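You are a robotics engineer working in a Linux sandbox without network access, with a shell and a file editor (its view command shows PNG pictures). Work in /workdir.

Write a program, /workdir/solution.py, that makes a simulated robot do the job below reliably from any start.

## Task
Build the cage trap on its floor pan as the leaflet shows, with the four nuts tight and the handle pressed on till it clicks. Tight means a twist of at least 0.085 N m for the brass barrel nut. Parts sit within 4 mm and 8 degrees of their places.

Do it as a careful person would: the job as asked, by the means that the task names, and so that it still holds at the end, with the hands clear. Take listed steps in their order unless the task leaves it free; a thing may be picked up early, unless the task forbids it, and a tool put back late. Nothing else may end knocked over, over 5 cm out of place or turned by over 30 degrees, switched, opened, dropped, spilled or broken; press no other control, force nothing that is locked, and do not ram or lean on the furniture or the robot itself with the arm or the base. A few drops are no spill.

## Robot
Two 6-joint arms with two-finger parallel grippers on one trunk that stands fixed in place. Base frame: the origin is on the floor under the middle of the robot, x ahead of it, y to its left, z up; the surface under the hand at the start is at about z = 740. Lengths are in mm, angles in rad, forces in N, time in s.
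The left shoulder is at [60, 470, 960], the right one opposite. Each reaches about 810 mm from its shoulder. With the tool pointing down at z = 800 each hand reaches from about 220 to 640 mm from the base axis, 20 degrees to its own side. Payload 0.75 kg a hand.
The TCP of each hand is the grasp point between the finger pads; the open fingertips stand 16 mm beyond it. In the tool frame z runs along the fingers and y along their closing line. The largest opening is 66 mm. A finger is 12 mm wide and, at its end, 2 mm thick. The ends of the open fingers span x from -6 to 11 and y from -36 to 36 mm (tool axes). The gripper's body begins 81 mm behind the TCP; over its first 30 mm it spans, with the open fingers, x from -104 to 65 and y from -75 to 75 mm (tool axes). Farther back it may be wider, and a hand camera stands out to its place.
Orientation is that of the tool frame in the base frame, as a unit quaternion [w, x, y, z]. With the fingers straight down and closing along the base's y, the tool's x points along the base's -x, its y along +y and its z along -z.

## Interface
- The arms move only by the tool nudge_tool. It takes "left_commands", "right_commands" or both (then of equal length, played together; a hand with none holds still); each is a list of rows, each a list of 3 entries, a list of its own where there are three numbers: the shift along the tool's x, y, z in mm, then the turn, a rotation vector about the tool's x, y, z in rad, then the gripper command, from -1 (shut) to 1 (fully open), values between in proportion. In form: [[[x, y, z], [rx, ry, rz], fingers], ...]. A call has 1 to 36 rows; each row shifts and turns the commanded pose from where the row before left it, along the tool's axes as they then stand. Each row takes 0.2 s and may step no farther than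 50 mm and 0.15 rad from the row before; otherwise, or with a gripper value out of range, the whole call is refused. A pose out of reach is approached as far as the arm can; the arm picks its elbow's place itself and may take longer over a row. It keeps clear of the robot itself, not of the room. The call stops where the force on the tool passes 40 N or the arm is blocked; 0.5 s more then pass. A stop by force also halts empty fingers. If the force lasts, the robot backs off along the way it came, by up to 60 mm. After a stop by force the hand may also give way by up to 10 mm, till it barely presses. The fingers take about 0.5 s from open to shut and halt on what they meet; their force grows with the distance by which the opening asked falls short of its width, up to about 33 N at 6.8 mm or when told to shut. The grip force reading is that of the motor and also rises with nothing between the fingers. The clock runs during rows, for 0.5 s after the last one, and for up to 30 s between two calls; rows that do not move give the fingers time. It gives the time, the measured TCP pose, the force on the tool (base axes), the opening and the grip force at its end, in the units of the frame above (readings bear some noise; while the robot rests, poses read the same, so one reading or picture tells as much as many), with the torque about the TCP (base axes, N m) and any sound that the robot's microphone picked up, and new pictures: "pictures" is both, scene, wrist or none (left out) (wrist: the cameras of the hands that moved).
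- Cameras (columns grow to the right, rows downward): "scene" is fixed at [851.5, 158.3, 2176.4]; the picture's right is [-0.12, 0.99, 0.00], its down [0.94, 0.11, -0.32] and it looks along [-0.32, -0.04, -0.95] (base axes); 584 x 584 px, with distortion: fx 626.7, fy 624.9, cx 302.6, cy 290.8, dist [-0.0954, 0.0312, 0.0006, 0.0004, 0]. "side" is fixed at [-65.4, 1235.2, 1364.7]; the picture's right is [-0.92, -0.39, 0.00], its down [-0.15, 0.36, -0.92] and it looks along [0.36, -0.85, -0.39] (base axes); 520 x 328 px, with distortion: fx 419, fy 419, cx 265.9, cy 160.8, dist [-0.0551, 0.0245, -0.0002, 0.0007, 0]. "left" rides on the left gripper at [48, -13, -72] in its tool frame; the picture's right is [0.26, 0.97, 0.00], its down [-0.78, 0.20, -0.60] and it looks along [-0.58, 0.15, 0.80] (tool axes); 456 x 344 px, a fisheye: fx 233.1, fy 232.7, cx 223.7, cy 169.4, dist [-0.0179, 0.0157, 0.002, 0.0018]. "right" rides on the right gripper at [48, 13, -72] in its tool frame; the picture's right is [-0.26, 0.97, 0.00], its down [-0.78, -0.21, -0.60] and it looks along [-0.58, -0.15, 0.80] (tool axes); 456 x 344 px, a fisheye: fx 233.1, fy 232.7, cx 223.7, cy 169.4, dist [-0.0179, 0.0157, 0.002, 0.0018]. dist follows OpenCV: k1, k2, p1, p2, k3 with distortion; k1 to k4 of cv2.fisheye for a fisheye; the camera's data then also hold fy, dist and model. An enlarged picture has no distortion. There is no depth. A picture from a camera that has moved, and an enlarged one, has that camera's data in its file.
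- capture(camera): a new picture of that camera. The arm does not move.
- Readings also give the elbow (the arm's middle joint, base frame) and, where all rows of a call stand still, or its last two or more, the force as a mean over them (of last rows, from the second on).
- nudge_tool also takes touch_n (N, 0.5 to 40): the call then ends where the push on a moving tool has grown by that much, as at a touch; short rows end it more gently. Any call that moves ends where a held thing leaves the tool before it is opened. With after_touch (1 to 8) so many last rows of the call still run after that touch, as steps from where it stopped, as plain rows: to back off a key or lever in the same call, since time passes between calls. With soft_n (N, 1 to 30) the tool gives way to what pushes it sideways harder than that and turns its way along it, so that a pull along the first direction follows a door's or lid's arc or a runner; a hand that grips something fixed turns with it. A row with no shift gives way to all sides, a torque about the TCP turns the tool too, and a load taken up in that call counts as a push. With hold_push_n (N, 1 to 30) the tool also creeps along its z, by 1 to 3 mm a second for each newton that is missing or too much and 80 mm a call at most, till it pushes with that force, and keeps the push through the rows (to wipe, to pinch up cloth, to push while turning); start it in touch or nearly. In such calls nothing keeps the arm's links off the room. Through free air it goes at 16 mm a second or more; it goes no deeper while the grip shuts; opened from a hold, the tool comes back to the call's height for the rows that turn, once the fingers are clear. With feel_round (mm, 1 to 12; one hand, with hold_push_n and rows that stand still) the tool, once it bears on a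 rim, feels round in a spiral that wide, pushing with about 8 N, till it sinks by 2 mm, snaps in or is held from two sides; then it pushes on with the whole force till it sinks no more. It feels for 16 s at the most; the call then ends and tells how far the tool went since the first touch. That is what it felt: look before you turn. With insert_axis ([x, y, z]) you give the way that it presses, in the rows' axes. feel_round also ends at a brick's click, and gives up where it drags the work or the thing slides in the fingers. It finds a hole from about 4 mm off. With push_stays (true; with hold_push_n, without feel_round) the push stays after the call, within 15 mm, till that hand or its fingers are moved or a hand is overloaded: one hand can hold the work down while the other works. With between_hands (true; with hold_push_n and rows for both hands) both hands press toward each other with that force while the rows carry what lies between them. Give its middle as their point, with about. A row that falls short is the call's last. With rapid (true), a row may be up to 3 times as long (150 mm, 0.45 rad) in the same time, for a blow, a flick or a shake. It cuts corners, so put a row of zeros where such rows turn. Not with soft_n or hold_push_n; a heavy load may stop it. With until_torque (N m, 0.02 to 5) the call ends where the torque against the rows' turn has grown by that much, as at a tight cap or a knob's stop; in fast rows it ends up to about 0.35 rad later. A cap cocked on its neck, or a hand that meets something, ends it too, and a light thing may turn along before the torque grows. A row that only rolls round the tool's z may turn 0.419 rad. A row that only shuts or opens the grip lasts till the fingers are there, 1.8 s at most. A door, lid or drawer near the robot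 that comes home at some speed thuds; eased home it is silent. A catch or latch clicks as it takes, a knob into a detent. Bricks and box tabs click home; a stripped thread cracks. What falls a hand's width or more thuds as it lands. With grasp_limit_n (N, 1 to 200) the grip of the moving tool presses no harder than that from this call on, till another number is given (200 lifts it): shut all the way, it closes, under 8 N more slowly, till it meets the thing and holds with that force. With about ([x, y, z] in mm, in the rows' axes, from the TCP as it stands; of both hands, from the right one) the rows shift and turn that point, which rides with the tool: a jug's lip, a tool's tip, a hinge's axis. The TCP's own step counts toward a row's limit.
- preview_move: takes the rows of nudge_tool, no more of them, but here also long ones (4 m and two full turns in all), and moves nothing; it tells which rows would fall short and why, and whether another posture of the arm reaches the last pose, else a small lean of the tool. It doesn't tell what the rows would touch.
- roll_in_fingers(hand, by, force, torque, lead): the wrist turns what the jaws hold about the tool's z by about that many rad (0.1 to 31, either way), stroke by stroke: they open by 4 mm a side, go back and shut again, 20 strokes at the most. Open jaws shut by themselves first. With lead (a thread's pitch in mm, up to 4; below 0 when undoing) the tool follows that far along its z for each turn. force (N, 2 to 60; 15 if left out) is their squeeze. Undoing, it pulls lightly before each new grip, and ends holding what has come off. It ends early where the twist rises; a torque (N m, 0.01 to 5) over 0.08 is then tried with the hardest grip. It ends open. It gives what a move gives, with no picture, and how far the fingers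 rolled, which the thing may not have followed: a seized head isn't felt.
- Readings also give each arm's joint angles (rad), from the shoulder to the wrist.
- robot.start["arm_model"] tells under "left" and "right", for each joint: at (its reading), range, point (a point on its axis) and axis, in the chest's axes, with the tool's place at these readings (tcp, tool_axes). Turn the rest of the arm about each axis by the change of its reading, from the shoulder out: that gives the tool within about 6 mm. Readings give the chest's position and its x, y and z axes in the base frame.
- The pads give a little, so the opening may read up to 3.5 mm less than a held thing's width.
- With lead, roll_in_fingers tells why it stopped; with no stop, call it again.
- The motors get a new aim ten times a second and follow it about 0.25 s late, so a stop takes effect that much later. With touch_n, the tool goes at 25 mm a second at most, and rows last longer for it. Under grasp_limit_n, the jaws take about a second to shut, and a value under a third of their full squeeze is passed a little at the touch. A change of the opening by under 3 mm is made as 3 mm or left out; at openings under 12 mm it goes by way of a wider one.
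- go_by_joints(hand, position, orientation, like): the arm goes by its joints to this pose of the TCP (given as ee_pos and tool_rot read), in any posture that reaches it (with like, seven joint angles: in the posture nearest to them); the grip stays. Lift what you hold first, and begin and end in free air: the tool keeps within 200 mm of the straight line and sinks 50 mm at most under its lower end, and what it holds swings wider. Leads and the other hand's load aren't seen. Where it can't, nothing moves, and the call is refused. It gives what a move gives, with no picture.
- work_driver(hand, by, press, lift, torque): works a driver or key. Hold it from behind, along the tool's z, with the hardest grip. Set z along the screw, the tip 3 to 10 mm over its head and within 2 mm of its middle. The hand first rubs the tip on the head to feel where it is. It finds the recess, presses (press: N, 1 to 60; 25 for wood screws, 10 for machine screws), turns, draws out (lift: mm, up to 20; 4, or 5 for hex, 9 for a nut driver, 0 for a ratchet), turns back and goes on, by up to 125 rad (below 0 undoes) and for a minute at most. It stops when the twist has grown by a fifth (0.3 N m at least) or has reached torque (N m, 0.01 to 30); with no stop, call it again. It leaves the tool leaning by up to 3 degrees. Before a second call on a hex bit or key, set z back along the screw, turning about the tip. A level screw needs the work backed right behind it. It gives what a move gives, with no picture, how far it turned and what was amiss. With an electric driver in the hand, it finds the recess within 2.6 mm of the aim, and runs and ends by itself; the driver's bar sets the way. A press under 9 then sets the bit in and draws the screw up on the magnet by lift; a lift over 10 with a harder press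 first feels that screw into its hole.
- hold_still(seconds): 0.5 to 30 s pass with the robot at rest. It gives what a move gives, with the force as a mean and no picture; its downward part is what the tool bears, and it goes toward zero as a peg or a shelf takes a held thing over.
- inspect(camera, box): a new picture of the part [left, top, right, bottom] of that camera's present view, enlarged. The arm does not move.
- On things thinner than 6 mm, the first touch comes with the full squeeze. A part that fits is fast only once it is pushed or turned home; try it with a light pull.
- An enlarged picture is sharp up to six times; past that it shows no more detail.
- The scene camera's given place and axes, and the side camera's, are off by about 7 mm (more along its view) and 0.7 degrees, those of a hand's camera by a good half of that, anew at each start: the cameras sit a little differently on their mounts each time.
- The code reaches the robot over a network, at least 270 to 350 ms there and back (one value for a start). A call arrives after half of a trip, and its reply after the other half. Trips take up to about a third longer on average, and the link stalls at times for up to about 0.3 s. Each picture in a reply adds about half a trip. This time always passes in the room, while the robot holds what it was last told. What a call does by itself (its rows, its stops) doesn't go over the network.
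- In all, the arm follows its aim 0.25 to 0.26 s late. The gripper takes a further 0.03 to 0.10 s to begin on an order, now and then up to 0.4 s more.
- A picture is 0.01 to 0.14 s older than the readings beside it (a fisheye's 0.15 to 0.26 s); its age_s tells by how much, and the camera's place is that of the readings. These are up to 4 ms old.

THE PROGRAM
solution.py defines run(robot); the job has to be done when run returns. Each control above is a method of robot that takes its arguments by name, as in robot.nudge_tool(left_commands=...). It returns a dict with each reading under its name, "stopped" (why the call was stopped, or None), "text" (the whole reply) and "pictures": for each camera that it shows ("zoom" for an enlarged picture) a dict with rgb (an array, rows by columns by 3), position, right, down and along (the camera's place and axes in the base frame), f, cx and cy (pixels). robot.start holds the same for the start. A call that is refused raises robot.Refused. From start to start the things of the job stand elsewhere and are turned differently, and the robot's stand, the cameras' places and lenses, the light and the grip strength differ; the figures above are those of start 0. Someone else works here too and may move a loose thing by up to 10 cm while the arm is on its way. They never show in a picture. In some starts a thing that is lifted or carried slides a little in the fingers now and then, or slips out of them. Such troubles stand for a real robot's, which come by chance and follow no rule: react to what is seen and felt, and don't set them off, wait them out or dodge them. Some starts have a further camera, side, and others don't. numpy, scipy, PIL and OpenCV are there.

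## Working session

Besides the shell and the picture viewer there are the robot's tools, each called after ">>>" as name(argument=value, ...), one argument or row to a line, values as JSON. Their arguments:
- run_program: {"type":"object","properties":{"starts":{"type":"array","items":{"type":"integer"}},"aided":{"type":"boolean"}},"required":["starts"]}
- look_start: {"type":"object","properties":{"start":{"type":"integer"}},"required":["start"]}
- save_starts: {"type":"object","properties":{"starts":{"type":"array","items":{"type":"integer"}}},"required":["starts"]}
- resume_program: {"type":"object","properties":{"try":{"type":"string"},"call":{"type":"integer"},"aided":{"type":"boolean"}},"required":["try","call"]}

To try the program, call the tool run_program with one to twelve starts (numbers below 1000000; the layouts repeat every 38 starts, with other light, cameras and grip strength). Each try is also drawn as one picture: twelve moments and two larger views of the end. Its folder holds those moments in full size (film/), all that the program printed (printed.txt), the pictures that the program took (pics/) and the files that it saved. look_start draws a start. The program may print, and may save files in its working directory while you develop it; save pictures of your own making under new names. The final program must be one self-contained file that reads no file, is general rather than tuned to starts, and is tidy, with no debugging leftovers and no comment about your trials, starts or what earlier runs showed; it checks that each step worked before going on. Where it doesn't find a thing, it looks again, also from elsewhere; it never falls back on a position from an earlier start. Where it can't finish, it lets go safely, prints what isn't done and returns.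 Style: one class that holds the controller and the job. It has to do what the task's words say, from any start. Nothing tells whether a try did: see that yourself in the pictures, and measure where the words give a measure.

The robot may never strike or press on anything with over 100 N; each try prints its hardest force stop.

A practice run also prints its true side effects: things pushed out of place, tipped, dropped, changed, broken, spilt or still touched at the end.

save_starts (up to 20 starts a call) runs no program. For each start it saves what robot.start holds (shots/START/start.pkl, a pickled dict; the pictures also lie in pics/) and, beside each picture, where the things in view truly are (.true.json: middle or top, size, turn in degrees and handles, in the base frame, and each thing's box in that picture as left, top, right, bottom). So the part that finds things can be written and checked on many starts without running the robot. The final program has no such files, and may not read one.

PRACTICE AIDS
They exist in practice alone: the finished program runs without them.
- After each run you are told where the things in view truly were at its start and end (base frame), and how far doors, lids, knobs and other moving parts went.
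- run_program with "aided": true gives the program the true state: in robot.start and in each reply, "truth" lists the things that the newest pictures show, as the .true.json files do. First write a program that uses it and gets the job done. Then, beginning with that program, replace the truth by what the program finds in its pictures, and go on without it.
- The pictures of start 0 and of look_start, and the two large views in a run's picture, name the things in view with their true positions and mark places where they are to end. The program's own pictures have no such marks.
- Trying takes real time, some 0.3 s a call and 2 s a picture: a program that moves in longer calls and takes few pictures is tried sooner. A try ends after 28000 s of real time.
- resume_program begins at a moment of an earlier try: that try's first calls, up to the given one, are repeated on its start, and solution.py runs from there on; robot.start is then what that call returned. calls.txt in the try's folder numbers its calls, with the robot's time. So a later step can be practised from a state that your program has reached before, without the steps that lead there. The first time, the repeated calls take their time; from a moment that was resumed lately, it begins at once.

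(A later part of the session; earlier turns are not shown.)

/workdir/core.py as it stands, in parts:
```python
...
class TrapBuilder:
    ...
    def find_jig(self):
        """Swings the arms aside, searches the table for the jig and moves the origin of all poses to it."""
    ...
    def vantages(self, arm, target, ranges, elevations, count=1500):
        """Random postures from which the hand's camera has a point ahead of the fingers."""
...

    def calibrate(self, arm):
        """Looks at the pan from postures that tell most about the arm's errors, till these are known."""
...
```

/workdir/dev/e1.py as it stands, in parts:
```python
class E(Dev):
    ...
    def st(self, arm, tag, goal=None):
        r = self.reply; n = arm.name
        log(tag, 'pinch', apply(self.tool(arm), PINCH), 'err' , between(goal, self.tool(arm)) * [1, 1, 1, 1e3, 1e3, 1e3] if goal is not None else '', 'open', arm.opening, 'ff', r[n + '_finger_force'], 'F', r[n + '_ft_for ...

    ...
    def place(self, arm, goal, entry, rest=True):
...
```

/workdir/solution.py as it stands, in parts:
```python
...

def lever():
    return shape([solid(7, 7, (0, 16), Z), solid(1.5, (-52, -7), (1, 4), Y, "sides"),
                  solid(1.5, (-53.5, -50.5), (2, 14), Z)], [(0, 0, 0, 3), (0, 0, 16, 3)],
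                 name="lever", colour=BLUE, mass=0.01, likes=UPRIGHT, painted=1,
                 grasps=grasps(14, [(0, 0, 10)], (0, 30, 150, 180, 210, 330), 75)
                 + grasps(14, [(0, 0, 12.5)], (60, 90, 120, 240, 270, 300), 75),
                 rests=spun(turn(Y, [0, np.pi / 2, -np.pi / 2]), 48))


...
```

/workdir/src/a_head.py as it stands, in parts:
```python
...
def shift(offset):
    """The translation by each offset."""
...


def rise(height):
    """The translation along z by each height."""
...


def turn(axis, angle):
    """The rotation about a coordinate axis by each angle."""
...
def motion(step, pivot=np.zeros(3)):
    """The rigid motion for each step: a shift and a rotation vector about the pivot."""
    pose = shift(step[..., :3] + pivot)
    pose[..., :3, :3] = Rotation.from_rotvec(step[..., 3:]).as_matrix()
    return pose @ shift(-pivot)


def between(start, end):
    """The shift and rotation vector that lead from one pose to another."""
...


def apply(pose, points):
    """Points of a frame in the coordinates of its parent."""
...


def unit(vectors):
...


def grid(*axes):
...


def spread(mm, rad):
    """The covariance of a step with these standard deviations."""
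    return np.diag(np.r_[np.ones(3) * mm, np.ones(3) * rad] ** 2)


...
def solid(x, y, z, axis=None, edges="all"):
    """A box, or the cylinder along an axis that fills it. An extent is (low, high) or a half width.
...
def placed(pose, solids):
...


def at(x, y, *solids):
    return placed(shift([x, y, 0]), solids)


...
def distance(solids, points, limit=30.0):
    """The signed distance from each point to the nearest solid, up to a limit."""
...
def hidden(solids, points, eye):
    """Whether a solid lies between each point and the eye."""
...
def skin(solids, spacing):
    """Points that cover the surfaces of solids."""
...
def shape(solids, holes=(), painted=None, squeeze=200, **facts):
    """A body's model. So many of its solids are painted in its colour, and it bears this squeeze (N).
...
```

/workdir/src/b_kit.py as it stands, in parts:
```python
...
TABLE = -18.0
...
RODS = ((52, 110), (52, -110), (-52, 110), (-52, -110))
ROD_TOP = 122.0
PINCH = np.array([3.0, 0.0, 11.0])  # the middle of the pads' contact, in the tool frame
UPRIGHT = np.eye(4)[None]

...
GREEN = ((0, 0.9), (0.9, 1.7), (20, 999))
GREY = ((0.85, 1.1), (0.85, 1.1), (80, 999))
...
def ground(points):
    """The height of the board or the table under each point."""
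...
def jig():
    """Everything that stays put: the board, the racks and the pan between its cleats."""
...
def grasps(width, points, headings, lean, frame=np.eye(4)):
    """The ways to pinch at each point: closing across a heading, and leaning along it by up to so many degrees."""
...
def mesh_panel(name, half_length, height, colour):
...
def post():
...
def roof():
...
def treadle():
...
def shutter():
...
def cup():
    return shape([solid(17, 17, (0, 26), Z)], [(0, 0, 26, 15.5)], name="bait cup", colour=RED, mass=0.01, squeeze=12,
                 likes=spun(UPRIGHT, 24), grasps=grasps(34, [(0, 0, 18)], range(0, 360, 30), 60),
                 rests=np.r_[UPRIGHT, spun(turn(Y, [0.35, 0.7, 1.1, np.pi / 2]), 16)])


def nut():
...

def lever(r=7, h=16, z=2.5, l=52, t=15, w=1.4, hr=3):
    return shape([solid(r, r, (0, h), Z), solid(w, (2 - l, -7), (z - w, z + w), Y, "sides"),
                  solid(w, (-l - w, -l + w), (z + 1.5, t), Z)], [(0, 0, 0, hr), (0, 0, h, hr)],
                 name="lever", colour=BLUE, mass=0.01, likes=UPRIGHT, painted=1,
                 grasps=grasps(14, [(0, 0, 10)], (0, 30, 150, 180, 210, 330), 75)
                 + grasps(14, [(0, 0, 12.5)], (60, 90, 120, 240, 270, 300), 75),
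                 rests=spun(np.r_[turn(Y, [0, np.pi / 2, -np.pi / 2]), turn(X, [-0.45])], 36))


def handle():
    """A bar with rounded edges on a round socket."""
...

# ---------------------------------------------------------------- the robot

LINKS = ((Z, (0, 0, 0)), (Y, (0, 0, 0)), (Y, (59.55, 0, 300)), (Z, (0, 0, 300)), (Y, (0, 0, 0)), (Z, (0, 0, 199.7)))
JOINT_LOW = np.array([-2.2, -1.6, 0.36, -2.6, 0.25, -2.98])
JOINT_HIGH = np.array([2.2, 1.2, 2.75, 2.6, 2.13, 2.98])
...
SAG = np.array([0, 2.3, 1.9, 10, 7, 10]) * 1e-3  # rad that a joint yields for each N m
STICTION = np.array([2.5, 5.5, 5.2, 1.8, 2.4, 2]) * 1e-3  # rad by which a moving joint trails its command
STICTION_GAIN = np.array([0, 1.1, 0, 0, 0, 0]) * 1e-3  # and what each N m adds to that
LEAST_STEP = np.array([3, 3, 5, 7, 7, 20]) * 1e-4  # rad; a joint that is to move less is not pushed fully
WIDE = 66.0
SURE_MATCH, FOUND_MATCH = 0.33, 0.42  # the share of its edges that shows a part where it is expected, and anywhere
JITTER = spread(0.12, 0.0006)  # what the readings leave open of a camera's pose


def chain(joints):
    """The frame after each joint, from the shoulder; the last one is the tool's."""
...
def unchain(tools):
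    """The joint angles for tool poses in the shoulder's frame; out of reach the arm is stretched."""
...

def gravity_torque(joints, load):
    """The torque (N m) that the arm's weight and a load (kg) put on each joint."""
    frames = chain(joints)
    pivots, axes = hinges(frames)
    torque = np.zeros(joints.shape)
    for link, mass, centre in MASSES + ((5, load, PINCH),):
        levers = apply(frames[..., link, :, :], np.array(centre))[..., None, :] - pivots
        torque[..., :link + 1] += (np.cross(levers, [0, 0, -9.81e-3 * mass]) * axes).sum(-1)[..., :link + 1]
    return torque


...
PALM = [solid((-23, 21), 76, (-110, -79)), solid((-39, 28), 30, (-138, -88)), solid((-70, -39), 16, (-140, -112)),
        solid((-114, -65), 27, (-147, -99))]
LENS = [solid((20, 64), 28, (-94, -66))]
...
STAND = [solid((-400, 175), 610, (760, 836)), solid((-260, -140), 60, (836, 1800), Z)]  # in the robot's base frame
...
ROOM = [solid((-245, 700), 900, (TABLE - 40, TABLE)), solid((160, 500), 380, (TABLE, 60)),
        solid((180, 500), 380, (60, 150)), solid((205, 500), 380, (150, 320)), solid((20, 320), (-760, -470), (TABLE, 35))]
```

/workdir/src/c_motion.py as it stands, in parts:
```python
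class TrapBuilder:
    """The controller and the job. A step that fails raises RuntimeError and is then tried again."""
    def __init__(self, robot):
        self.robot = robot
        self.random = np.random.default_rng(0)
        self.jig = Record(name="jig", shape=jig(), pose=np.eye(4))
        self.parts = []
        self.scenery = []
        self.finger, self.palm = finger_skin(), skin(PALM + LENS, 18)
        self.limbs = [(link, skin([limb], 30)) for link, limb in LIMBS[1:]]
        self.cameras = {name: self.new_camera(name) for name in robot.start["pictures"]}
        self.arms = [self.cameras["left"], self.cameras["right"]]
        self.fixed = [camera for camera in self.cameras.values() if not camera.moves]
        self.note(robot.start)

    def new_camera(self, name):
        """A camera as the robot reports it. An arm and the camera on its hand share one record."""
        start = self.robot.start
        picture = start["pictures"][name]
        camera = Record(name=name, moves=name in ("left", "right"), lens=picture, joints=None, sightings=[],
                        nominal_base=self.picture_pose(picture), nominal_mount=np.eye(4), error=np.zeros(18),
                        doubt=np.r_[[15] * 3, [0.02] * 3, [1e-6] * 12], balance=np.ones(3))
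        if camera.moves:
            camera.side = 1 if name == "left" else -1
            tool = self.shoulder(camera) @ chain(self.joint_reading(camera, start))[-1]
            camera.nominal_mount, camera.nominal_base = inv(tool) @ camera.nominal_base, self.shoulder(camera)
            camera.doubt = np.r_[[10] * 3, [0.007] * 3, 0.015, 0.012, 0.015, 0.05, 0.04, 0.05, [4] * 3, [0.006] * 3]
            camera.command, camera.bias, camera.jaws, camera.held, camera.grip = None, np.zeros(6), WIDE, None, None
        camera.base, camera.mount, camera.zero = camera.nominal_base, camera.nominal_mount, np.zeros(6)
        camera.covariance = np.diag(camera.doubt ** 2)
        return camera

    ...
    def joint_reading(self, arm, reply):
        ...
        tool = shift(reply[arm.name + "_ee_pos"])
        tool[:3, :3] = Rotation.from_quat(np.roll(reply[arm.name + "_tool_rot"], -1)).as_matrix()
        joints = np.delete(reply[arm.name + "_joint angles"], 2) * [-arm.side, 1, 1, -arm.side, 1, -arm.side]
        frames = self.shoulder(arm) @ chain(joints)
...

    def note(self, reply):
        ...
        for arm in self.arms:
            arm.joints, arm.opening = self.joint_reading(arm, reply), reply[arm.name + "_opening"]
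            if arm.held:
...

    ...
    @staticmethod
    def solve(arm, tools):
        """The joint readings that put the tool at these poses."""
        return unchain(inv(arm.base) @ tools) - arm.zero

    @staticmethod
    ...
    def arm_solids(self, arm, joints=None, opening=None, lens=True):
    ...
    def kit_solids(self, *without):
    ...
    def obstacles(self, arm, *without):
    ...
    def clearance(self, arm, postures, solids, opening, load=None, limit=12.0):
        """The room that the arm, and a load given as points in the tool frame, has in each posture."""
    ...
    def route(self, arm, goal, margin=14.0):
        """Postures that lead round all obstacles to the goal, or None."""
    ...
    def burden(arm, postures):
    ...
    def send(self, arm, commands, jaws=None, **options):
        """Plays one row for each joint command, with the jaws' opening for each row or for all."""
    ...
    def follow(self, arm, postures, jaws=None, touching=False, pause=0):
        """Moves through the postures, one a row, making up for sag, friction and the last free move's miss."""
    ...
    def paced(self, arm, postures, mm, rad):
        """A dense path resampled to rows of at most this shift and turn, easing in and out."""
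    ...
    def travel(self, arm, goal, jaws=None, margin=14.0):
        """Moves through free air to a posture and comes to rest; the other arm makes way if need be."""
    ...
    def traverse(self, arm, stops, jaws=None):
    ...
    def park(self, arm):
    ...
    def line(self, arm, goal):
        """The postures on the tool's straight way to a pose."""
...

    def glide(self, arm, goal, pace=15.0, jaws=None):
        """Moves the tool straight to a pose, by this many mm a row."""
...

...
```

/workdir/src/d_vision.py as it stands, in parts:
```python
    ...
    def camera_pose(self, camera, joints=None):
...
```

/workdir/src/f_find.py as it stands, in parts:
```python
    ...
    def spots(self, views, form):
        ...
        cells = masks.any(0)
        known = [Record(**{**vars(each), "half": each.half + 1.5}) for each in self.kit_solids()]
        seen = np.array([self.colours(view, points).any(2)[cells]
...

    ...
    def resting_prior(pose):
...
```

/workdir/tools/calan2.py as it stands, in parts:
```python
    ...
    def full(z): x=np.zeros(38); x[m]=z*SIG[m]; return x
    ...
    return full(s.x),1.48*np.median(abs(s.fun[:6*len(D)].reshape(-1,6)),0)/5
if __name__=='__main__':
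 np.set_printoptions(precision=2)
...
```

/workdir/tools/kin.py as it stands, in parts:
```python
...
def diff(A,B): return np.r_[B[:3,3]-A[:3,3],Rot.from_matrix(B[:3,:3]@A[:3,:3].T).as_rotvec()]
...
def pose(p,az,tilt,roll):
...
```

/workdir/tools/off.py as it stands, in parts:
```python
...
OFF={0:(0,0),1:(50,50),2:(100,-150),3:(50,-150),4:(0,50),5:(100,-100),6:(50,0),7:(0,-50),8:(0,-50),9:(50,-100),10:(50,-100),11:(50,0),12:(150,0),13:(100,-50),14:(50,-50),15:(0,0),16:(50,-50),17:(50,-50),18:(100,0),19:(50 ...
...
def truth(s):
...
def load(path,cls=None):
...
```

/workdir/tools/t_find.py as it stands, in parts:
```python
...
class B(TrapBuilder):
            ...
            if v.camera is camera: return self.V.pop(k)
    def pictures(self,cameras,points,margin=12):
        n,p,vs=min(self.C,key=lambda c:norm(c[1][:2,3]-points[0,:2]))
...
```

View /workdir/v/a.png

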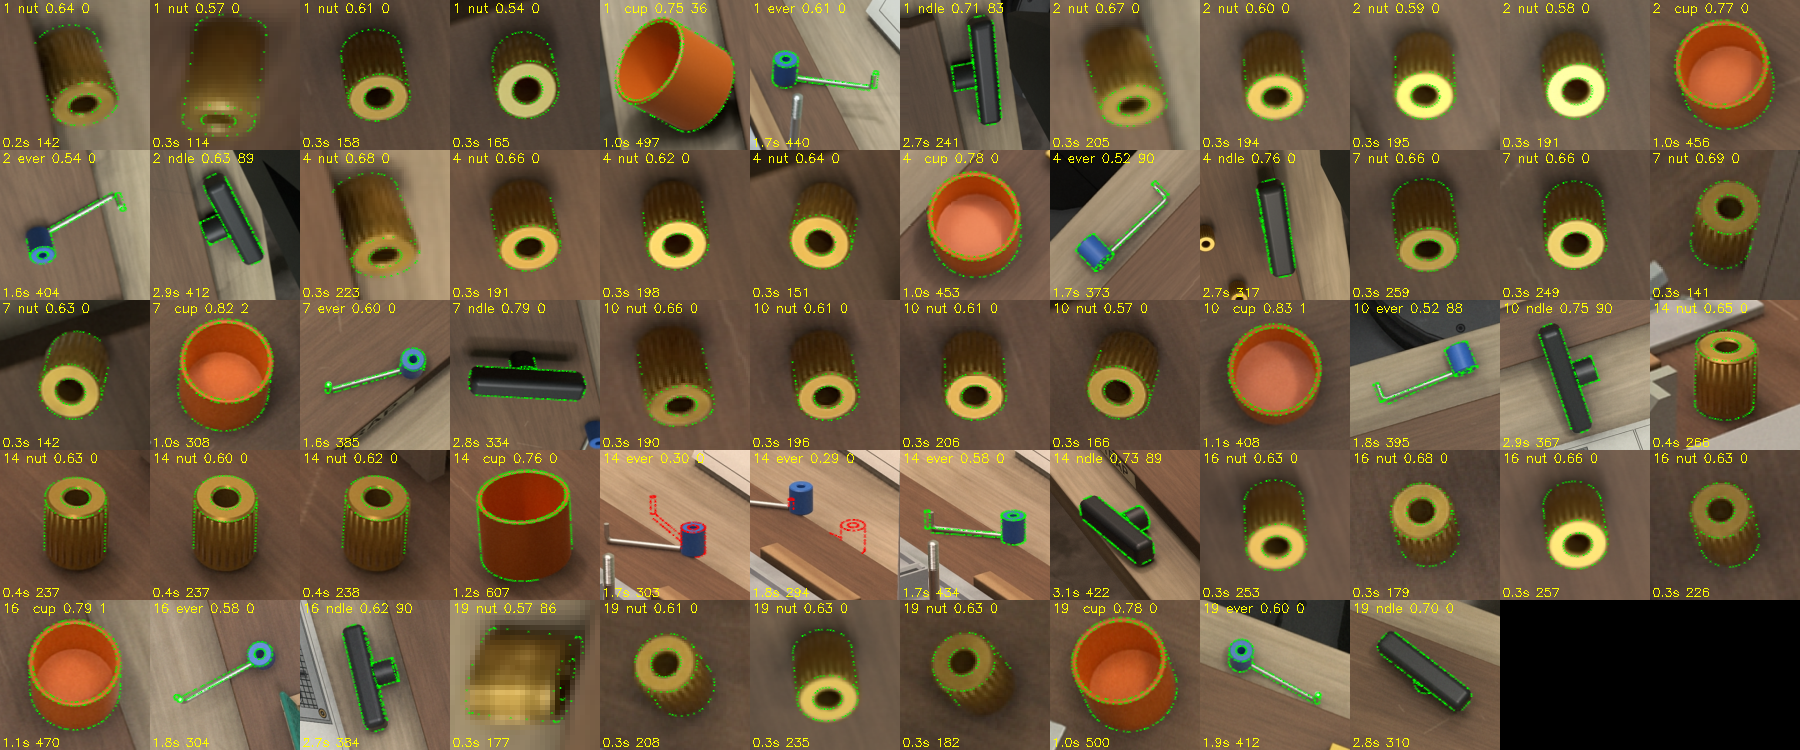

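```bash
cd /workdir
python3 - <<'E'
p='src/b_kit.py'; s=open(p).read()
old=s[s.index("def lever("):s.index('                 name="lever"')]
s=s.replace(old,'''def lever():
    return shape([solid(6.9, 6.9, (0, 15.7), Z), solid(1.2, (-50, -7), (1.6, 4), Y, "sides"),
                  solid(1.2, (-53.2, -50.8), (4, 15), Z)], [(0, 0, 0, 2.6), (0, 0, 15.7, 2.6)],
''')
s=s.replace('''# ---------------------------------------------------------------- the robot''','''def site(x, y, z, entry=0.0, quarters=0):
    """A part's place, turned by so many quarters; going down, the part enters it this far above."""
    return Record(pose=shift([x, y, z]) @ turn(Z, quarters * np.pi / 2), entry=entry, aloft=False)


def leaflet():
    """The steps in their order: a part's shape, the places that the jig has for it, and its seats in the trap."""
    return [
        (treadle(), [site(-145, 122.5, 8, 8)], [site(0, -7.5, 3, 11)]),
        (cup(), [None], [site(0, 82, 3, 5.5)]),
        (mesh_panel("bait guard", 38, 62, GREY), [site(-105, 315, 0, 16)], [site(0, 52, 3, 14)]),
        (post(), [site(-85, -200 - 62 * k, 0) for k in range(4)],
         [site(x, y, 3, ROD_TOP - 3, quarters) for (x, y), quarters in zip(RODS, (-1, 2, 0, 1))]),
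        (mesh_panel("long panel", 102, 100, GREEN), [site(x, 300, 0, 16, 1) for x in (20, 85)],
         [site(x, 0, 7, 101, 1) for x in (52, -52)]),
        (mesh_panel("end panel", 44, 100, GREEN), [site(-105, 385, 0, 16)], [site(0, 110, 7, 101)]),
        (roof(), [site(45, -300, 12)], [site(0, 0, 108, ROD_TOP - 108)]),
        (nut(), [None] * 4, [site(x, y, NUT_SEAT + THREAD, ROD_TOP - NUT_SEAT - THREAD) for x, y in RODS]),
        (handle(), [None], [site(0, 20, 128, 12)]),
        (lever(), [None], [site(0, -52, 111, 18.5)]),
        (shutter(), [site(-105, 245, 0, 16)], [site(0, -110, 7, 104)]),
    ]


# ---------------------------------------------------------------- the robot''')
s=s.replace("ROD_TOP = 122.0\n","ROD_TOP = 122.0\nNUT_SEAT, THREAD = 111.0, 5.3  # the height of a tight nut, and how far above that the thread takes it\n")
s=s.replace("[-2.2, -1.6, 0.36,","[-2.2, -1.6, 0.44,")
s=s.replace("WIDE = 66.0\n","WIDE = 66.0\nBACK, HOVER = 45.0, 15.0  # how far a hand stands off before a grip, and a part above its entry\nLEAN = 0.22  # the most that a hand may lean away from a grasp so as to reach it\n")
s=s.replace('''def gravity_torque(''','''def leaned(tools, elbow, most):
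    """Tool poses in the shoulder's frame, turned about the pinch till an elbow bent this far reaches them."""
    reach = norm(chain(np.array([0, 0, elbow, 0, 0, 0]))[3, :3, 3])
    pinch = apply(tools, PINCH)
    hand = apply(tools, -np.array(LINKS[5][1])) - pinch
    far, length = norm(pinch, axis=-1), norm(hand, axis=-1)
    cosines = -(hand * pinch).sum(-1) / (far * length), (far ** 2 + length ** 2 - reach ** 2) / (2 * far * length)
    excess = np.clip(np.subtract(*np.arccos(np.clip(cosines, -1, 1))), 0, most)
    return motion(np.concatenate([0 * pinch, unit(np.cross(pinch, hand)) * excess[..., None]], -1), pinch) @ tools


def gravity_torque(''')
open(p,'w').write(s)

p='src/a_head.py'; s=open(p).read()
s=s.replace("pose[..., :3, :3] = Rotation.from_rotvec(step[..., 3:]).as_matrix()","pose[..., :3, :3] = Rotation.from_rotvec(step[..., 3:].reshape(-1, 3)).as_matrix().reshape(pose[..., :3, :3].shape)")
s=s.replace('''def spread(''','''def ranked(costs):
    """The indices of the finite costs, from the lowest up."""
    order = np.argsort(costs, axis=None)[:np.isfinite(costs).sum()]
    return list(zip(*np.unravel_index(order, costs.shape)))


def spread(''')
open(p,'w').write(s)

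p='src/c_motion.py'; s=open(p).read()
s=s.replace('''    def solve(arm, tools):
        """The joint readings that put the tool at these poses."""
        return unchain(inv(arm.base) @ tools) - arm.zero
''','''    def solve(arm, tools, lean=LEAN):
        """The joint readings that put the tool at these poses, leaning it if they are too far."""
        tools = inv(arm.base) @ tools
        return unchain(leaned(tools, JOINT_LOW[2] + 0.02 + arm.zero[2], lean) if lean else tools) - arm.zero
''')
s=s.replace('''        self.jig = Record(name="jig", shape=jig(), pose=np.eye(4))
        self.parts = []
''','''        self.jig = Record(shape=jig(), pose=np.eye(4))
        self.steps = leaflet()
        self.parts = [Record(shape=form, pose=home and home.pose, entry=home.entry if home else 0, aloft=False,
                             home=home, seat=None, done=False) for form, homes, _ in self.steps for home in homes]
''')
s=s.replace("            camera.command, camera.bias, camera.jaws, camera.held, camera.grip = None, np.zeros(6), WIDE, None, None\n","            camera.command, camera.bias, camera.jaws = None, np.zeros(6), WIDE\n            camera.held, camera.grip, camera.width = None, None, None\n")
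old=s[s.index("    def glide("):]
s=s.replace(old,'''    def glide(self, arm, goal, pace=15.0, **options):
        """Moves the tool straight to a pose, by this many mm a row."""
        self.follow(arm, self.paced(arm, self.line(arm, goal), pace, 0.1), **options)

    def settle(self, arm, goal, tolerance, points=PINCH[None]):
        """Corrects the tool's pose a few times, till these of its points are within a tolerance (x, y, z)."""
        for _ in range(4):
            if norm((apply(self.tool(arm), points) - apply(goal, points)) / tolerance, axis=1).max() < 1:
                break
            self.follow(arm, self.solve(arm, goal)[None])

    def shut(self, arm, width, squeeze):
        """Shuts the fingers and checks that they have met something of this width."""
        self.send(arm, arm.command[None], 0, grasp_limit_n=squeeze)
        if not max(width - 5, 0.9) < arm.opening < width + 3:
            met = arm.opening
            self.loosen(arm, max(width, met) + 10)
            self.back_off(arm)
            raise RuntimeError(f"the {arm.name} hand shut to {met} mm instead of {width} mm")

    def loosen(self, arm, opening):
        """Stops pushing, then opens the fingers."""
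        relaxed = arm.joints - SAG * self.burden(arm, arm.joints)
        arm.held = None
        self.send(arm, np.array([relaxed, relaxed]), [arm.jaws, opening])

    def back_off(self, arm):
        self.glide(arm, self.tool(arm) @ rise(-BACK), pause=1)
''')
open(p,'w').write(s)
p='src/d_vision.py'; s=open(p).read()
if not s.startswith('\n'): open(p,'w').write('\n'+s)
E
cat >> src/f_find.py <<'E'

    def seek(self, form):
        """Searches from ever new standpoints till a spare part of this shape is found."""
        for attempt in range(5):
            if self.spares(form):
                return
            for arm in self.arms:
                if attempt:
                    self.watch(arm, grid((-200, 120), arm.side * np.array([0, 400]), [20]), self.random.normal(size=3),
                               (380, 520), (0.7, 1.4), stay=False)
                else:
                    self.park(arm)
            self.survey(self.fixed[:1 + attempt] + self.arms)
        if not self.spares(form):
            raise RuntimeError(f"no {form.name} is to be seen")

    def spares(self, form):
        return [part for part in self.parts if part.shape is form and part.pose is not None and not part.done]

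    def watch(self, arm, points, axis, ranges=(220, 400), elevations=(0.15, 0.8), keep_off=(), stay=True):
        """Brings an idle arm's camera to where it sees these points well, if possible along an axis."""
        other, target = self.other(arm), points.mean(0)
        screens = self.kit_solids(other.held) + self.arm_solids(other)
        solids = self.obstacles(arm) + [each for joints in keep_off for each in self.arm_solids(other, joints)]
        postures = np.r_[[arm.joints], self.vantages(arm, target, ranges, elevations, 3000)[:50]]
        cameras = self.camera_pose(arm, postures)
        sights = target - cameras[:, :3, 3]
        worth = np.array([1 - hidden(screens, points, eye).mean() for eye in cameras[:, :3, 3]])
        worth *= (0.7 + abs(unit(sights) @ unit(axis))) * np.minimum(380 / norm(sights, axis=1), 1)
        worth[0] *= 1.5 * stay * (unit(sights[0]) @ (cameras[0] @ turn(X, 0.38))[:3, Z] > 0.95)
        for joints in postures[np.argsort(0.1 * abs(postures - arm.joints).max(1) - worth)]:
            if self.clearance(arm, joints, solids, WIDE, limit=26)[0] < 25:
                continue
            if (joints == arm.joints).all():
                return
            if stops := self.route(arm, joints):
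                self.traverse(arm, stops, WIDE)
                return
        self.park(arm)
E
cat > src/g_plan.py <<'E'

    # ------------------------------------------------------------ planning

    def holder(self, part):
        return next((arm for arm in self.arms if arm.held is part), None)

    @staticmethod
    def stations(tools, lift):
        """The tool's poses on its way in to a grip, and up again with the part."""
        return np.stack([tools @ rise(-BACK), tools @ rise(-BACK / 3), tools, rise(lift / 3) @ tools, rise(lift) @ tools])

    @staticmethod
    def lift(place):
        return 0 if place.aloft else place.entry + HOVER

    def efforts(self, form, places, holds, slack, lean=0.0):
        """How awkward each arm finds each grasp at each place; infinite without this much joint leeway."""
        poses = np.array([hold.pose for hold in holds])
        tools = np.array([place.pose for place in places])[:, None] @ poses
        stations = self.stations(tools, np.array([[self.lift(place)] for place in places]))[::2]
        leeway = np.array([self.leeway(self.solve(arm, stations, lean)).min(0) for arm in self.arms])
        lowest = (tools[..., Z, :3] @ skin(PALM + LENS, 999).T).min(-1) + tools[..., Z, 3]
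        off_centre = norm((apply(poses, PINCH) - form.middle)[:, :2], axis=1)
        cost = 0.15 / (0.05 + np.clip(leeway, 0, 0.6)) + tools[..., Z, Z] + off_centre / 100
        return np.where((leeway > slack) & (lowest > TABLE), cost, np.inf)

    def fits(self, arm, part, place, hold, play, solids=None):
        """Whether the arm has room to take or leave a part at a place, its jaws open by this much more."""
        solids = solids or self.kit_solids(part) + self.scenery + placed(place.pose, part.shape.solids)
        postures = self.solve(arm, self.stations(place.pose @ hold.pose, self.lift(place)))
        return all(self.clearance(arm, some, solids, hold.width + play, limit=1).min() > 0
                   for some in (postures[2], postures))

    def can_pass(self, part, place, *grips):
        """Whether two arms can hold a part at once, and each come and go, without touching."""
        for (arm, hold), (other, kept) in itertools.permutations(grips):
            solids = self.arm_solids(other, self.solve(other, place.pose @ kept.pose), kept.width)
            if not self.fits(arm, part, place, hold, 18, grown(solids, 4)):
                return False
        return True

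    def stopovers(self, part, count=120):
        """Random free places where a part can change its grasp: on the board, or in the air between the arms."""
        draw, form, solids = self.random.uniform, part.shape, self.kit_solids(part)[1:]
        headings = turn(Z, draw(0, 2 * np.pi, count))
        standing = shift(draw((-175, -400, 0), (-20, 210, 0), (count, 3))) @ headings
        middle = (self.arms[0].base + self.arms[1].base)[:3, 3] / 2
        tilts = turn(Y, draw(-2, 2, count) * (np.arange(count) % 2)) @ turn(Z, draw(0, 2 * np.pi, count))
        flying = shift(middle + draw((230, -130, 20), (390, 130, 110), (count, 3))) @ headings @ tilts @ shift(-form.middle)
        kinds = [(flying, True, 40)] + [(standing, False, 12)] * int(np.ptp(form.corners, axis=0).min() > 10)
        return [Record(pose=pose, entry=0, aloft=aloft) for poses, aloft, gap in kinds for pose in poses
                if distance(solids, apply(pose, form.skin[::1 + len(form.skin) // 400]), gap + 1).min() > gap]

    def plan(self, part, goals, ease, direct=True, indirect=True):
        """The next move of a part toward one of the goals, straight there or to a stopover; or None.

        The ease is the joint leeway, the jaws' play and the lean at the first grip that it reckons with.
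        """
        form, holder, (slack, play, lean) = part.shape, self.holder(part), ease
        holds = form.grasps + ([Record(pose=inv(holder.grip), width=holder.width)] if holder else [])
        if holder:
            starts = np.full((2, len(holds)), np.inf)
            starts[int(holder is self.arms[1]), -1] = 0
        else:
            starts = self.efforts(form, [part], holds, slack, lean)[:, 0] + self.whim * self.random.random((2, len(holds)))
        ends = self.efforts(form, goals, holds, slack)

        @functools.cache
        def can_start(a, g):
            return holder or self.fits(self.arms[a], part, part, holds[g], play)

        @functools.cache
        def landing(a, g):
            return next((goals[k] for k, in ranked(ends[a, :, g])[:6] if self.fits(self.arms[a], part, goals[k], holds[g], 10)), None)

        for a, g in ranked(starts + ends.min(1)) * direct:
            if can_start(a, g) and landing(a, g):
                return Record(part=part, arm=self.arms[a], hold=holds[g], place=landing(a, g))
        if not indirect:
            return None
        firsts, seconds = (list(itertools.islice((grip for grip in ranked(costs) if works(*grip)), 70))
                           for costs, works in ((starts, can_start), (ends.min(1), landing)))
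        if not firsts or not seconds:
            return None
        return self.plan_stopover(part, [(self.arms[a], holds[g], starts[a, g]) for a, g in firsts],
                                  [(self.arms[a], holds[g], 2 * ends[a, :, g].min()) for a, g in seconds])

    def plan_stopover(self, part, firsts, seconds):
        """The move to the best place where one of the first grips (arm, grasp, cost) can change to a second."""
        places, legs, hands, sides = self.stopovers(part), [], [], []
        for grips in (firsts, seconds):
            arms, holds, costs = zip(*grips)
            sides.append(np.array([int(arm is self.arms[1]) for arm in arms]))
            legs.append(self.efforts(part.shape, places, holds, 0.1)[sides[-1], :, np.arange(len(grips))].T + costs)
            hands.append(apply(np.array([hold.pose for hold in holds]), PINCH - grid([0], [0], (0, 40, 110))))
        gaps = norm(hands[0][:, None] - hands[1], axis=-1) / (22, 55, 150)
        passing = np.where((gaps.min(-1) > 1) & (sides[0][:, None] != sides[1]), 1 / gaps.min(-1), np.inf)
        costs = legs[0][:, :, None] + legs[1][:, None]
        costs[[place.aloft for place in places]] += passing

        @functools.cache
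        def has_room(v, leg, k):
            arm, hold, _ = (firsts, seconds)[leg][k]
            return self.fits(arm, part, places[v], hold, 16)

        for v, g, h in ranked(costs)[:5000]:
            if has_room(v, 0, g) and has_room(v, 1, h):
                if not places[v].aloft or self.can_pass(part, places[v], firsts[g][:2], seconds[h][:2]):
                    return Record(part=part, arm=firsts[g][0], hold=firsts[g][1], place=places[v], next_hold=seconds[h][1])
        return None

    def next_move(self, parts, goals, direct):
        """The easiest move of one of these like parts toward the goals; at worst to a handier place first."""
        for ease, indirect, part in itertools.product(EASES, (False, True), parts):
            if move := self.plan(part, goals, ease, direct and not indirect, indirect):
                return move
        for ease, part in itertools.product(EASES, parts):
            places = [place for place in self.stopovers(part) if not place.aloft] or [part.home]
            if move := self.plan(part, places, ease):
                return move
        raise RuntimeError(f"there is no way to bring the {parts[0].shape.name} to its place")
E
cat > src/h_job.py <<'E'

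    # ------------------------------------------------------------ handling

    def make_way(self, arm, postures):
        """Parks the other arm if it is idle and near these postures."""
        other = self.other(arm)
        if not other.held and self.clearance(arm, postures, self.arm_solids(other), WIDE, limit=21).min() < 20:
            self.park(other)

    def take(self, arm, part, hold):
        """Looks at a part from close by, then shuts the fingers on it."""
        giver = self.holder(part)
        play = next((play for play in (20, 14, 10) if self.fits(arm, part, part, hold, play)), 7)
        expected = part.pose @ hold.pose
        postures = self.solve(arm, self.stations(expected, 0))
        self.make_way(arm, postures)
        self.travel(arm, postures[0], hold.width + play)
        prior = spread(2, 0.04) if giver or part.entry else self.resting_prior(part.pose)
        if not self.observe(part, [arm] + ([giver] if giver else []), prior):
            if not self.observe(part, self.fixed + self.arms, prior):
                part.pose, part.entry = None, 0
                raise RuntimeError(f"the {part.shape.name} is not where it was")
        goal = part.pose @ hold.pose
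        if (norm(between(expected, goal).reshape(2, 3), axis=1) > [10, 0.15]).any():
            raise RuntimeError(f"the {part.shape.name} has shifted")
        self.glide(arm, goal @ rise(-25))
        self.glide(arm, goal, 10)
        self.settle(arm, goal, 1.6)
        self.shut(arm, hold.width, part.shape.squeeze)
        # The pads centre and square the part; it keeps only its offset in their plane.
        offset = between(shift(PINCH), inv(self.tool(arm)) @ part.pose @ hold.pose @ shift(PINCH)) * [1, 0, 1, 0, 1, 0]
        arm.held, arm.grip, arm.width = part, motion(offset, PINCH) @ inv(hold.pose), hold.width

    def gauge(self, arm, doubt=1.0):
        """Measures how the held part sits in the fingers."""
        part, tool = arm.held, self.tool(arm)
        axes = np.kron(np.eye(2), tool[:3, :3])
        prior = doubt ** 2 * axes @ spread([1.5, 0.5, 1.5], [0.008, 0.025, 0.012]) @ axes.T
        if not self.observe(part, self.arms, prior, apply(tool, PINCH)):
            raise RuntimeError(f"the {part.shape.name} is not to be seen in the {arm.name} hand")
        arm.grip = inv(self.tool(arm)) @ part.pose

    def feel_round(self, arm, goal, radius):
        """Circles and twists the held part a little round a pose, so that it finds its way in."""
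        time = np.linspace(0, 1, 14)[1:]
        angle = self.random.uniform(0, 2 * np.pi) + 13 * time
        twist = np.sin(0.6 * angle) / max(abs(arm.held.shape.corners[:, :2]).max(), 30)
        steps = radius * np.sqrt(abs(np.sin(np.pi * time)))[:, None] * np.c_[
            np.cos(angle), np.sin(angle), np.zeros((len(time), 3)), twist]
        self.follow(arm, self.solve(arm, motion(steps, goal[:3, 3]) @ goal @ inv(arm.grip)), touching=True)

    def lower(self, arm, place, stop):
        """Lowers the held part till it is no more than a height above its place, feeling round where it sticks."""
        part, stalls, checked = arm.held, 0, place.entry < 13

        def height():
            return part.pose[Z, 3] - place.pose[Z, 3]

        above = rise(place.entry + 3) @ place.pose @ inv(arm.grip)
        self.glide(arm, above, 8)
        if place.entry:
            self.settle(arm, above, [1, 1, 2.5], apply(arm.grip, part.shape.corners[::2]))
        while True:
            inside = height() < place.entry - 6
            if inside and not checked:
                self.gauge(arm, 0.5)
                checked = True
            aim = max(height() - (25 if inside else 6), stop - 5)
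            self.glide(arm, rise(aim) @ place.pose @ inv(arm.grip), 8, touching=True)
            if height() < stop:
                return
            if height() > aim + (6 if inside and aim > 0 else 2.5):
                stalls += 1
                if stalls > 7:
                    raise RuntimeError(f"the {part.shape.name} sticks {height():.0f} mm above its place")
                self.feel_round(arm, rise(height() - 3) @ place.pose, 1.2 + 0.4 * stalls)

    def put(self, arm, place, presses):
        """Puts the held part into a place, lets go and checks that it is there."""
        part = arm.held
        postures = self.solve(arm, self.stations(place.pose @ inv(arm.grip), self.lift(place)))
        self.make_way(arm, postures)
        self.travel(arm, postures[-1])
        self.watch(self.other(arm), apply(part.pose, part.shape.paint), self.tool(arm)[:3, Y], keep_off=postures[:3:2])
        self.gauge(arm)
        try:
            self.lower(arm, place, SNAP if presses else 2.2)
            if presses:
                self.press(arm, place)
        except RuntimeError:
            self.glide(arm, rise(place.pose[Z, 3] + self.lift(place) - part.pose[Z, 3]) @ self.tool(arm))
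            raise
        self.loosen(arm, arm.width + 10)
        self.back_off(arm)
        part.pose, part.entry = place.pose, place.entry
        if not self.observe(part, self.arms, spread(1, 0.015)):
            raise RuntimeError(f"the {part.shape.name} is not to be seen where it was put")
        if (norm(between(place.pose, part.pose).reshape(2, 3), axis=1) > [3.3, 0.12]).any():
            raise RuntimeError(f"the {part.shape.name} does not sit as it should")

    def press(self, arm, place):
        """Pushes the held part straight down, harder and harder, till it clicks."""
        for force in (8, 14, 20, 26, 32):
            if "click" in self.reply["text"]:
                return
            posture = self.solve(arm, rise(arm.held.pose[Z, 3] - place.pose[Z, 3]) @ place.pose @ inv(arm.grip))
            torque = gravity_torque(posture, -force / 9.81)
            push = np.clip(5 * (torque - gravity_torque(posture, 0)), -1, 1)
            self.send(arm, np.linspace(arm.command, posture - SAG * torque - push * STICTION, 4)[1:])
        if "click" not in self.reply["text"]:
            raise RuntimeError(f"the {arm.held.shape.name} has not clicked")

    def carry(self, move, goals):
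        """Makes a planned move: takes the part up if need be, then puts it down or hands it over."""
        part, arm = move.part, move.arm
        if not arm.held:
            self.take(arm, part, move.hold)
            self.glide(arm, rise(self.lift(part)) @ self.tool(arm))
            part.entry = 0
        if move.place.aloft:
            posture = self.solve(arm, move.place.pose @ inv(arm.grip))
            self.make_way(arm, posture)
            self.travel(arm, posture)
            self.take(self.other(arm), part, move.next_hold)
            self.loosen(arm, arm.width + 14)
            self.back_off(arm)
        else:
            arrives = any(move.place is goal for goal in goals)
            self.put(arm, move.place, arrives and part.shape.name == "handle")
            part.seat = move.place if arrives else None

    # ------------------------------------------------------------ nuts

    def best_stroke(self, seat):
        """The arm, the tool poses and the angle of the clockwise stroke round a nut that turns it fastest."""
        solids, strokes = self.kit_solids() + self.scenery, []
        for arm, hold in itertools.product(self.arms, grasps(14, [(0, 0, 10.5)], [0], 51)):
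            step = 0.35 / (1 + 2.5 * abs(hold.pose[X, Z]))
            tools = seat @ turn(Z, -np.arange(0, 4 * np.pi, step)) @ hold.pose
            postures = self.solve(arm, tools, 0)
            free = (self.leeway(postures) > 0.1) & (abs(np.diff(postures, axis=0, prepend=9)).max(1) < 0.6)
            if free.any():
                free[free] = self.clearance(arm, postures[free], solids, 28, limit=1) > 0
            for is_free, run in itertools.groupby(range(len(free)), free.__getitem__):
                if is_free and len(run := list(run)) > 3:
                    strokes.append(((len(run) - 1) * step / (len(run) + 12), arm, tools[run], (len(run) - 1) * step))
        if not strokes:
            raise RuntimeError("no hand can turn the nut")
        return max(strokes, key=lambda stroke: stroke[0])[1:]

    def tighten(self, part):
        """Screws a nut down its rod stroke by stroke, and on till the pads slip on it."""
        seat = shift([*part.seat.pose[:2, 3], NUT_SEAT])
        arm, tools, angle = self.best_stroke(seat)
        postures = self.solve(arm, tools[::2])

        def height():
            return apply(part.pose, part.shape.middle)[Z] - part.shape.middle[Z] - NUT_SEAT

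        self.make_way(arm, postures)
        self.travel(arm, self.solve(arm, rise(30) @ tools[0]), 28)
        self.watch(self.other(arm), apply(rise(12) @ part.pose, part.shape.corners), np.zeros(3), elevations=(0.1, 0.45),
                   keep_off=postures)
        self.glide(arm, rise(height()) @ tools[0], 10)
        spare = 0.0
        for _ in range(int(50 / angle)):
            self.settle(arm, rise(height()) @ tools[0], 1.5)
            self.shut(arm, 14, NUT_SQUEEZE)
            sinking = np.maximum(height() - np.linspace(0, angle, len(tools)) * PITCH / (2 * np.pi), 0) - 1
            self.follow(arm, self.solve(arm, rise(sinking) @ tools)[1:], touching=True)
            spare = spare + angle if height() < 0.7 else 0.0
            self.loosen(arm, 28)
            if spare > 3:
                self.glide(arm, rise(30) @ self.tool(arm))
                return
            self.follow(arm, self.solve(arm, rise(sinking[-1] + 1.5) @ tools[-2::-1]), pause=1)
            self.observe(part, self.arms, spread([0.4, 0.4, 1.5], 0.01))
        self.glide(arm, rise(30) @ self.tool(arm))
        raise RuntimeError("the nut does not go down its thread")

    # ------------------------------------------------------------ the job

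    def recover(self):
        """Takes stock after a failed step: what is no longer in a hand has to be sought anew."""
        for arm in self.arms:
            if arm.held and arm.opening < max(arm.width - 6, 0.9):
                arm.held.pose = None
                self.loosen(arm, WIDE)
            elif arm.held:
                arm.held.pose = self.tool(arm) @ arm.grip

    def install(self, form, seat):
        """Brings a part of this shape into its seat, trying again after whatever goes wrong."""
        goals = [Record(**{**vars(seat), "pose": seat.pose @ like}) for like in form.likes]
        failures = 0
        for _ in range(12):
            self.whim = 0.4 * failures
            try:
                self.seek(form)
                parts = self.spares(form)
                parts = [part for part in parts if part.seat or self.holder(part)] or parts
                if not parts[0].seat:
                    self.carry(self.next_move(parts, goals, failures % 3 < 2 or not self.holder(parts[0])), goals)
                    continue
                if form.name == "nut":
                    self.tighten(parts[0])
                parts[0].done = True
                return
            except RuntimeError as error:
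                failures += 1
                if failures > 5:
                    raise
                print(f"Trying again, since {error}.")
                self.recover()
        raise RuntimeError(f"the {form.name} does not get to its place")

    def prepare(self):
        self.find_jig()
        for arm in self.arms:
            self.calibrate(arm)
            self.park(arm)
        self.survey(self.fixed[:1] + self.arms)

    def build(self):
        try:
            self.prepare()
            for form, _, seats in self.steps:
                for seat in seats:
                    self.install(form, seat)
        except (RuntimeError, self.robot.Refused) as error:
            print(f"Stopped, since {error}. Not done: {', '.join(part.shape.name for part in self.parts if not part.done)}.")
        for arm in self.arms:
            self.park(arm)


def run(robot):
    TrapBuilder(robot).build()
E
python3 - <<'E'
p='/workdir/src/b_kit.py'; s=open(p).read()
s=s.replace("PINCH = np","PITCH, NUT_SQUEEZE, SNAP = 2.0, 15, 6.0\nPINCH = np")
s=s.replace("SURE_MATCH, FOUND","EASES = ((0.15, 14, 0), (0.03, 8, 0), (0, 8, 0.08), (0, 6, LEAN))  # joint leeway, jaws' play and lean, from roomy to tight\nSURE_MATCH, FOUND")
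open(p,'w').write(s)
p='/workdir/src/a_head.py'; s=open(p).read()
s=s.replace('''def at(x''','''def grown(solids, margin):
    return [Record(**{**vars(each), "half": each.half + margin}) for each in solids]


def at(x''')
open(p,'w').write(s)
p='/workdir/src/f_find.py'; s=open(p).read()
s=s.replace('''[Record(**{**vars(each), "half": each.half + 1.5}) for each in self.kit_solids()]''','grown(self.kit_solids(), 1.5)')
open(p,'w').write(s)
p='/workdir/src/c_motion.py'; s=open(p).read()
s=s.replace("        self.scenery = []\n","        self.scenery = []\n        self.whim = 0.0  # how much chance has a say in the choice of a grasp\n")
open(p,'w').write(s)
E
cat > tools/mock.py <<'E'
"""Kinematic mock: planner, routing and reach on given layouts (no physics, no pictures)."""
from off import *
import time,traceback,os
VERB=os.environ.get('V')
class Robot:
    class Refused(Exception): pass
    def __init__(s):
        s.q={'left':np.array([.8,-.25,1.85,0,1.5,0]),'right':np.array([-.8,-.25,1.85,0,1.5,0])}; s.cmd={k:chain(v)[-1] for k,v in s.q.items()}; s.open={'left':66,'right':66}; s.t=0; s.n=0; s.width=0; s.pics=0
        s.start=s.reply(); s.start['pictures']={k:dict(position=[0,0,0],right=[1,0,0],down=[0,1,0],along=[0,0,1]) for k in('scene','left','right')}
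    def reply(s):
        r=dict(stopped=None,text='click',t=s.t)
        for k,q in s.q.items():
            sd=1 if k=='left' else -1; T=shift([60,470*sd,960])@chain(q)[-1]
            r[k+'_ee_pos']=T[:3,3]; r[k+'_tool_rot']=np.roll(Rotation.from_matrix(T[:3,:3]).as_quat(),1); r[k+'_joint angles']=np.insert(q*[-sd,1,1,-sd,1,-sd],2,0); r[k+'_opening']=s.open[k]
            r[k+'_ft_force']=r[k+'_wrist_torque']=[0,0,0]; r[k+'_finger_force']=30
        return r
    def nudge_tool(s,left_commands=None,right_commands=None,rapid=False,**kw):
        for k,rows in(('left',left_commands),('right',right_commands)):
            for d,w,g in rows or []:
                assert norm(d)<=50*(1+2*rapid) and norm(w)<=.15*(1+2*rapid) and abs(g)<=1 and len(rows)<=36,(d,w,g)
                s.cmd[k]=s.cmd[k]@motion(np.r_[d,w]); c=unchain(s.cmd[k]); tq=gravity_torque(c,0.02); c=c+SAG*tq; f=STICTION+STICTION_GAIN*abs(tq)
                assert abs(c-s.q[k]).max()<1.0,(c,s.q[k])
                s.q[k]=np.clip(s.q[k],c-f,c+f); o=max((g+1)*33,s.width-1) if g>-1 or s.open[k]>s.width else s.open[k]
                if g==-1 and 'grasp_limit_n' not in kw: o=s.open[k]
                s.t+=.2+.4*(o!=s.open[k] and not any(d)); s.open[k]=o
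        s.t+=.85; s.n+=1; return s.reply()
class B(TrapBuilder):
    def observe(self,part,cams,*a): self.robot.pics+=len(cams); self.robot.t+=.5*len(cams); return True
    def shut(self,arm,width,sq): self.robot.width=width; super().shut(arm,width,sq)
    def survey(self,c): raise RuntimeError('survey')
    def plan(self,part,goals,ease,*a,**k):
        m=super().plan(part,goals,ease,*a,**k)
        if m: self.trace+=f" {m.arm.name[0].upper()}{EASES.index(ease) or ''}{'' if any(m.place is g for g in goals) and len(goals)<=len(part.shape.likes)*5 else 'air' if m.place.aloft else 'down'}"
        if m and VERB: print('   plan',part.shape.name,m.arm.name,'pinch',apply(m.hold.pose,PINCH),'z',(part.pose@m.hold.pose)[:3,2],'->',m.place.pose[:3,3],(m.place.pose@m.hold.pose)[:3,2],self.solve(m.arm,m.place.pose@m.hold.pose))
        return m
    def tighten(self,part):
        part.pose=rise(-THREAD)@part.pose; super().tighten(part)
    def best_stroke(self,seat):
        r=super().best_stroke(seat); self.trace+=f" ({r[0].name[0]}{r[2]:.1f})"; return r
def loose_for(s,b,rng):
    L=pickle.load(open('/workdir/v/loose2.pkl','rb'))
    if s in (1,2,4,7,10,14,16,19): return L[s]
    out=[]
    if s<20:
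        for t in truth(s):
            for n in('nut','bait cup'):
                if t['name'].endswith(n): out.append((n,shift([*t['kit'][:2],float(ground(t['kit']))])))
    return out
def trial(s,off=None):
    rng=np.random.default_rng(s); r=Robot(); b=B(r); dx,dy=off or OFF[s%20]; to_kit=shift([-470.-dx,-60-dy,-758]); b.scenery=ROOM+placed(to_kit,STAND); b.trace=''
    st=load('/workdir/runs/014_start1/state/*cal.pkl')
    for a,o in zip(b.arms,st.arms):
        a.base=to_kit@a.nominal_base@motion(rng.normal(0,[6,6,6,.005,.005,.005])); a.zero=rng.normal(0,[.015,.008,.01,.045,.03,.05]); a.mount=o.nominal_mount
    L=loose_for(s,b,rng)
    for p in b.parts:
        k=next((k for k,(n,_) in enumerate(L) if n==p.shape.name),None)
        if p.pose is None and k is not None: p.pose=L.pop(k)[1]
    for p in b.parts:
        while p.pose is None:
            far=rng.random()<.2 and p.shape.name!='nut'
            xy=[rng.uniform(85,150),rng.uniform(-150,150)] if far else [rng.uniform(-225,-30),rng.uniform(-430,60)]
            rests=p.shape.rests; edge=ground(np.array(xy))<0
            R=turn(Z,rng.uniform(0,7))@(np.eye(4) if not edge or rng.random()<.4 else turn(Y,rng.choice([-1,1])*np.pi/2) if p.shape.name!='bait cup' else np.eye(4))
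            T=shift([*xy,0])@R@shift(-p.shape.paint.mean(0)); P=apply(T,p.shape.skin)
            if len(set(ground(apply(T,p.shape.paint))))>1: continue
            T=rise((ground(P)-P[:,2]).max())@T
            if apply(T,p.shape.skin)[:,2].min()<ground(np.array(xy))+1 and distance(b.kit_solids()[1:]+ROOM[1:],apply(T,p.shape.skin)).min()>14: p.pose=T
    t0=time.time(); ok=True
    for a in b.arms: b.note(r.reply()); a.command=a.joints; b.park(a)
    for form,_,seats in b.steps:
        b.trace+=' |'+form.name.split()[-1][:4]
        for seat in seats:
            try: b.install(form,seat); b.trace+=','
            except RuntimeError as e:
                ok=False; b.trace+=f' FAIL[{e}]'
                if VERB: traceback.print_exc()
                p=next((a.held for a in b.arms if a.held),None) or b.spares(form)[0]; p.pose=seat.pose; p.done=True
                for a in b.arms: a.held=None; b.loosen(a,66)
    print(s,(dx,dy),'OK' if ok else 'FAILED',f'sim {r.t:.0f} calls {r.n} pics {r.pics} cpu {time.time()-t0:.0f}',b.trace,flush=True)
if __name__=='__main__':
    for a in sys.argv[1:]:
        v=[int(x) for x in a.split(',')]; trial(v[0],v[1:] or None)
E
python3 tools/build.py; export OMP_NUM_THREADS=1; timeout 500 python3 tools/mock.py 0 2>&1 | tail -30
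```

```text
/workdir/core.py:1213: RuntimeWarning: divide by zero encountered in divide
  passing = np.where((gaps.min(-1) > 1) & (sides[0][:, None] != sides[1]), 1 / gaps.min(-1), np.inf)
0 (0, 0) FAILED sim 1218 calls 566 pics 261 cpu 137  |trea Ldown L, |cup L L L L L L L L L L L L1 FAIL[the bait cup does not get to its place] |guar L, |post Rdown L, R, Rdown L, R, |pane L, L, |pane L, |roof R, |nut L (l5.2), R (r1.9), R (l5.6), L (r5.2), |hand R, |leve R, |shut L L L L L L L L L L L L FAIL[the shutter does not get to its place]
```

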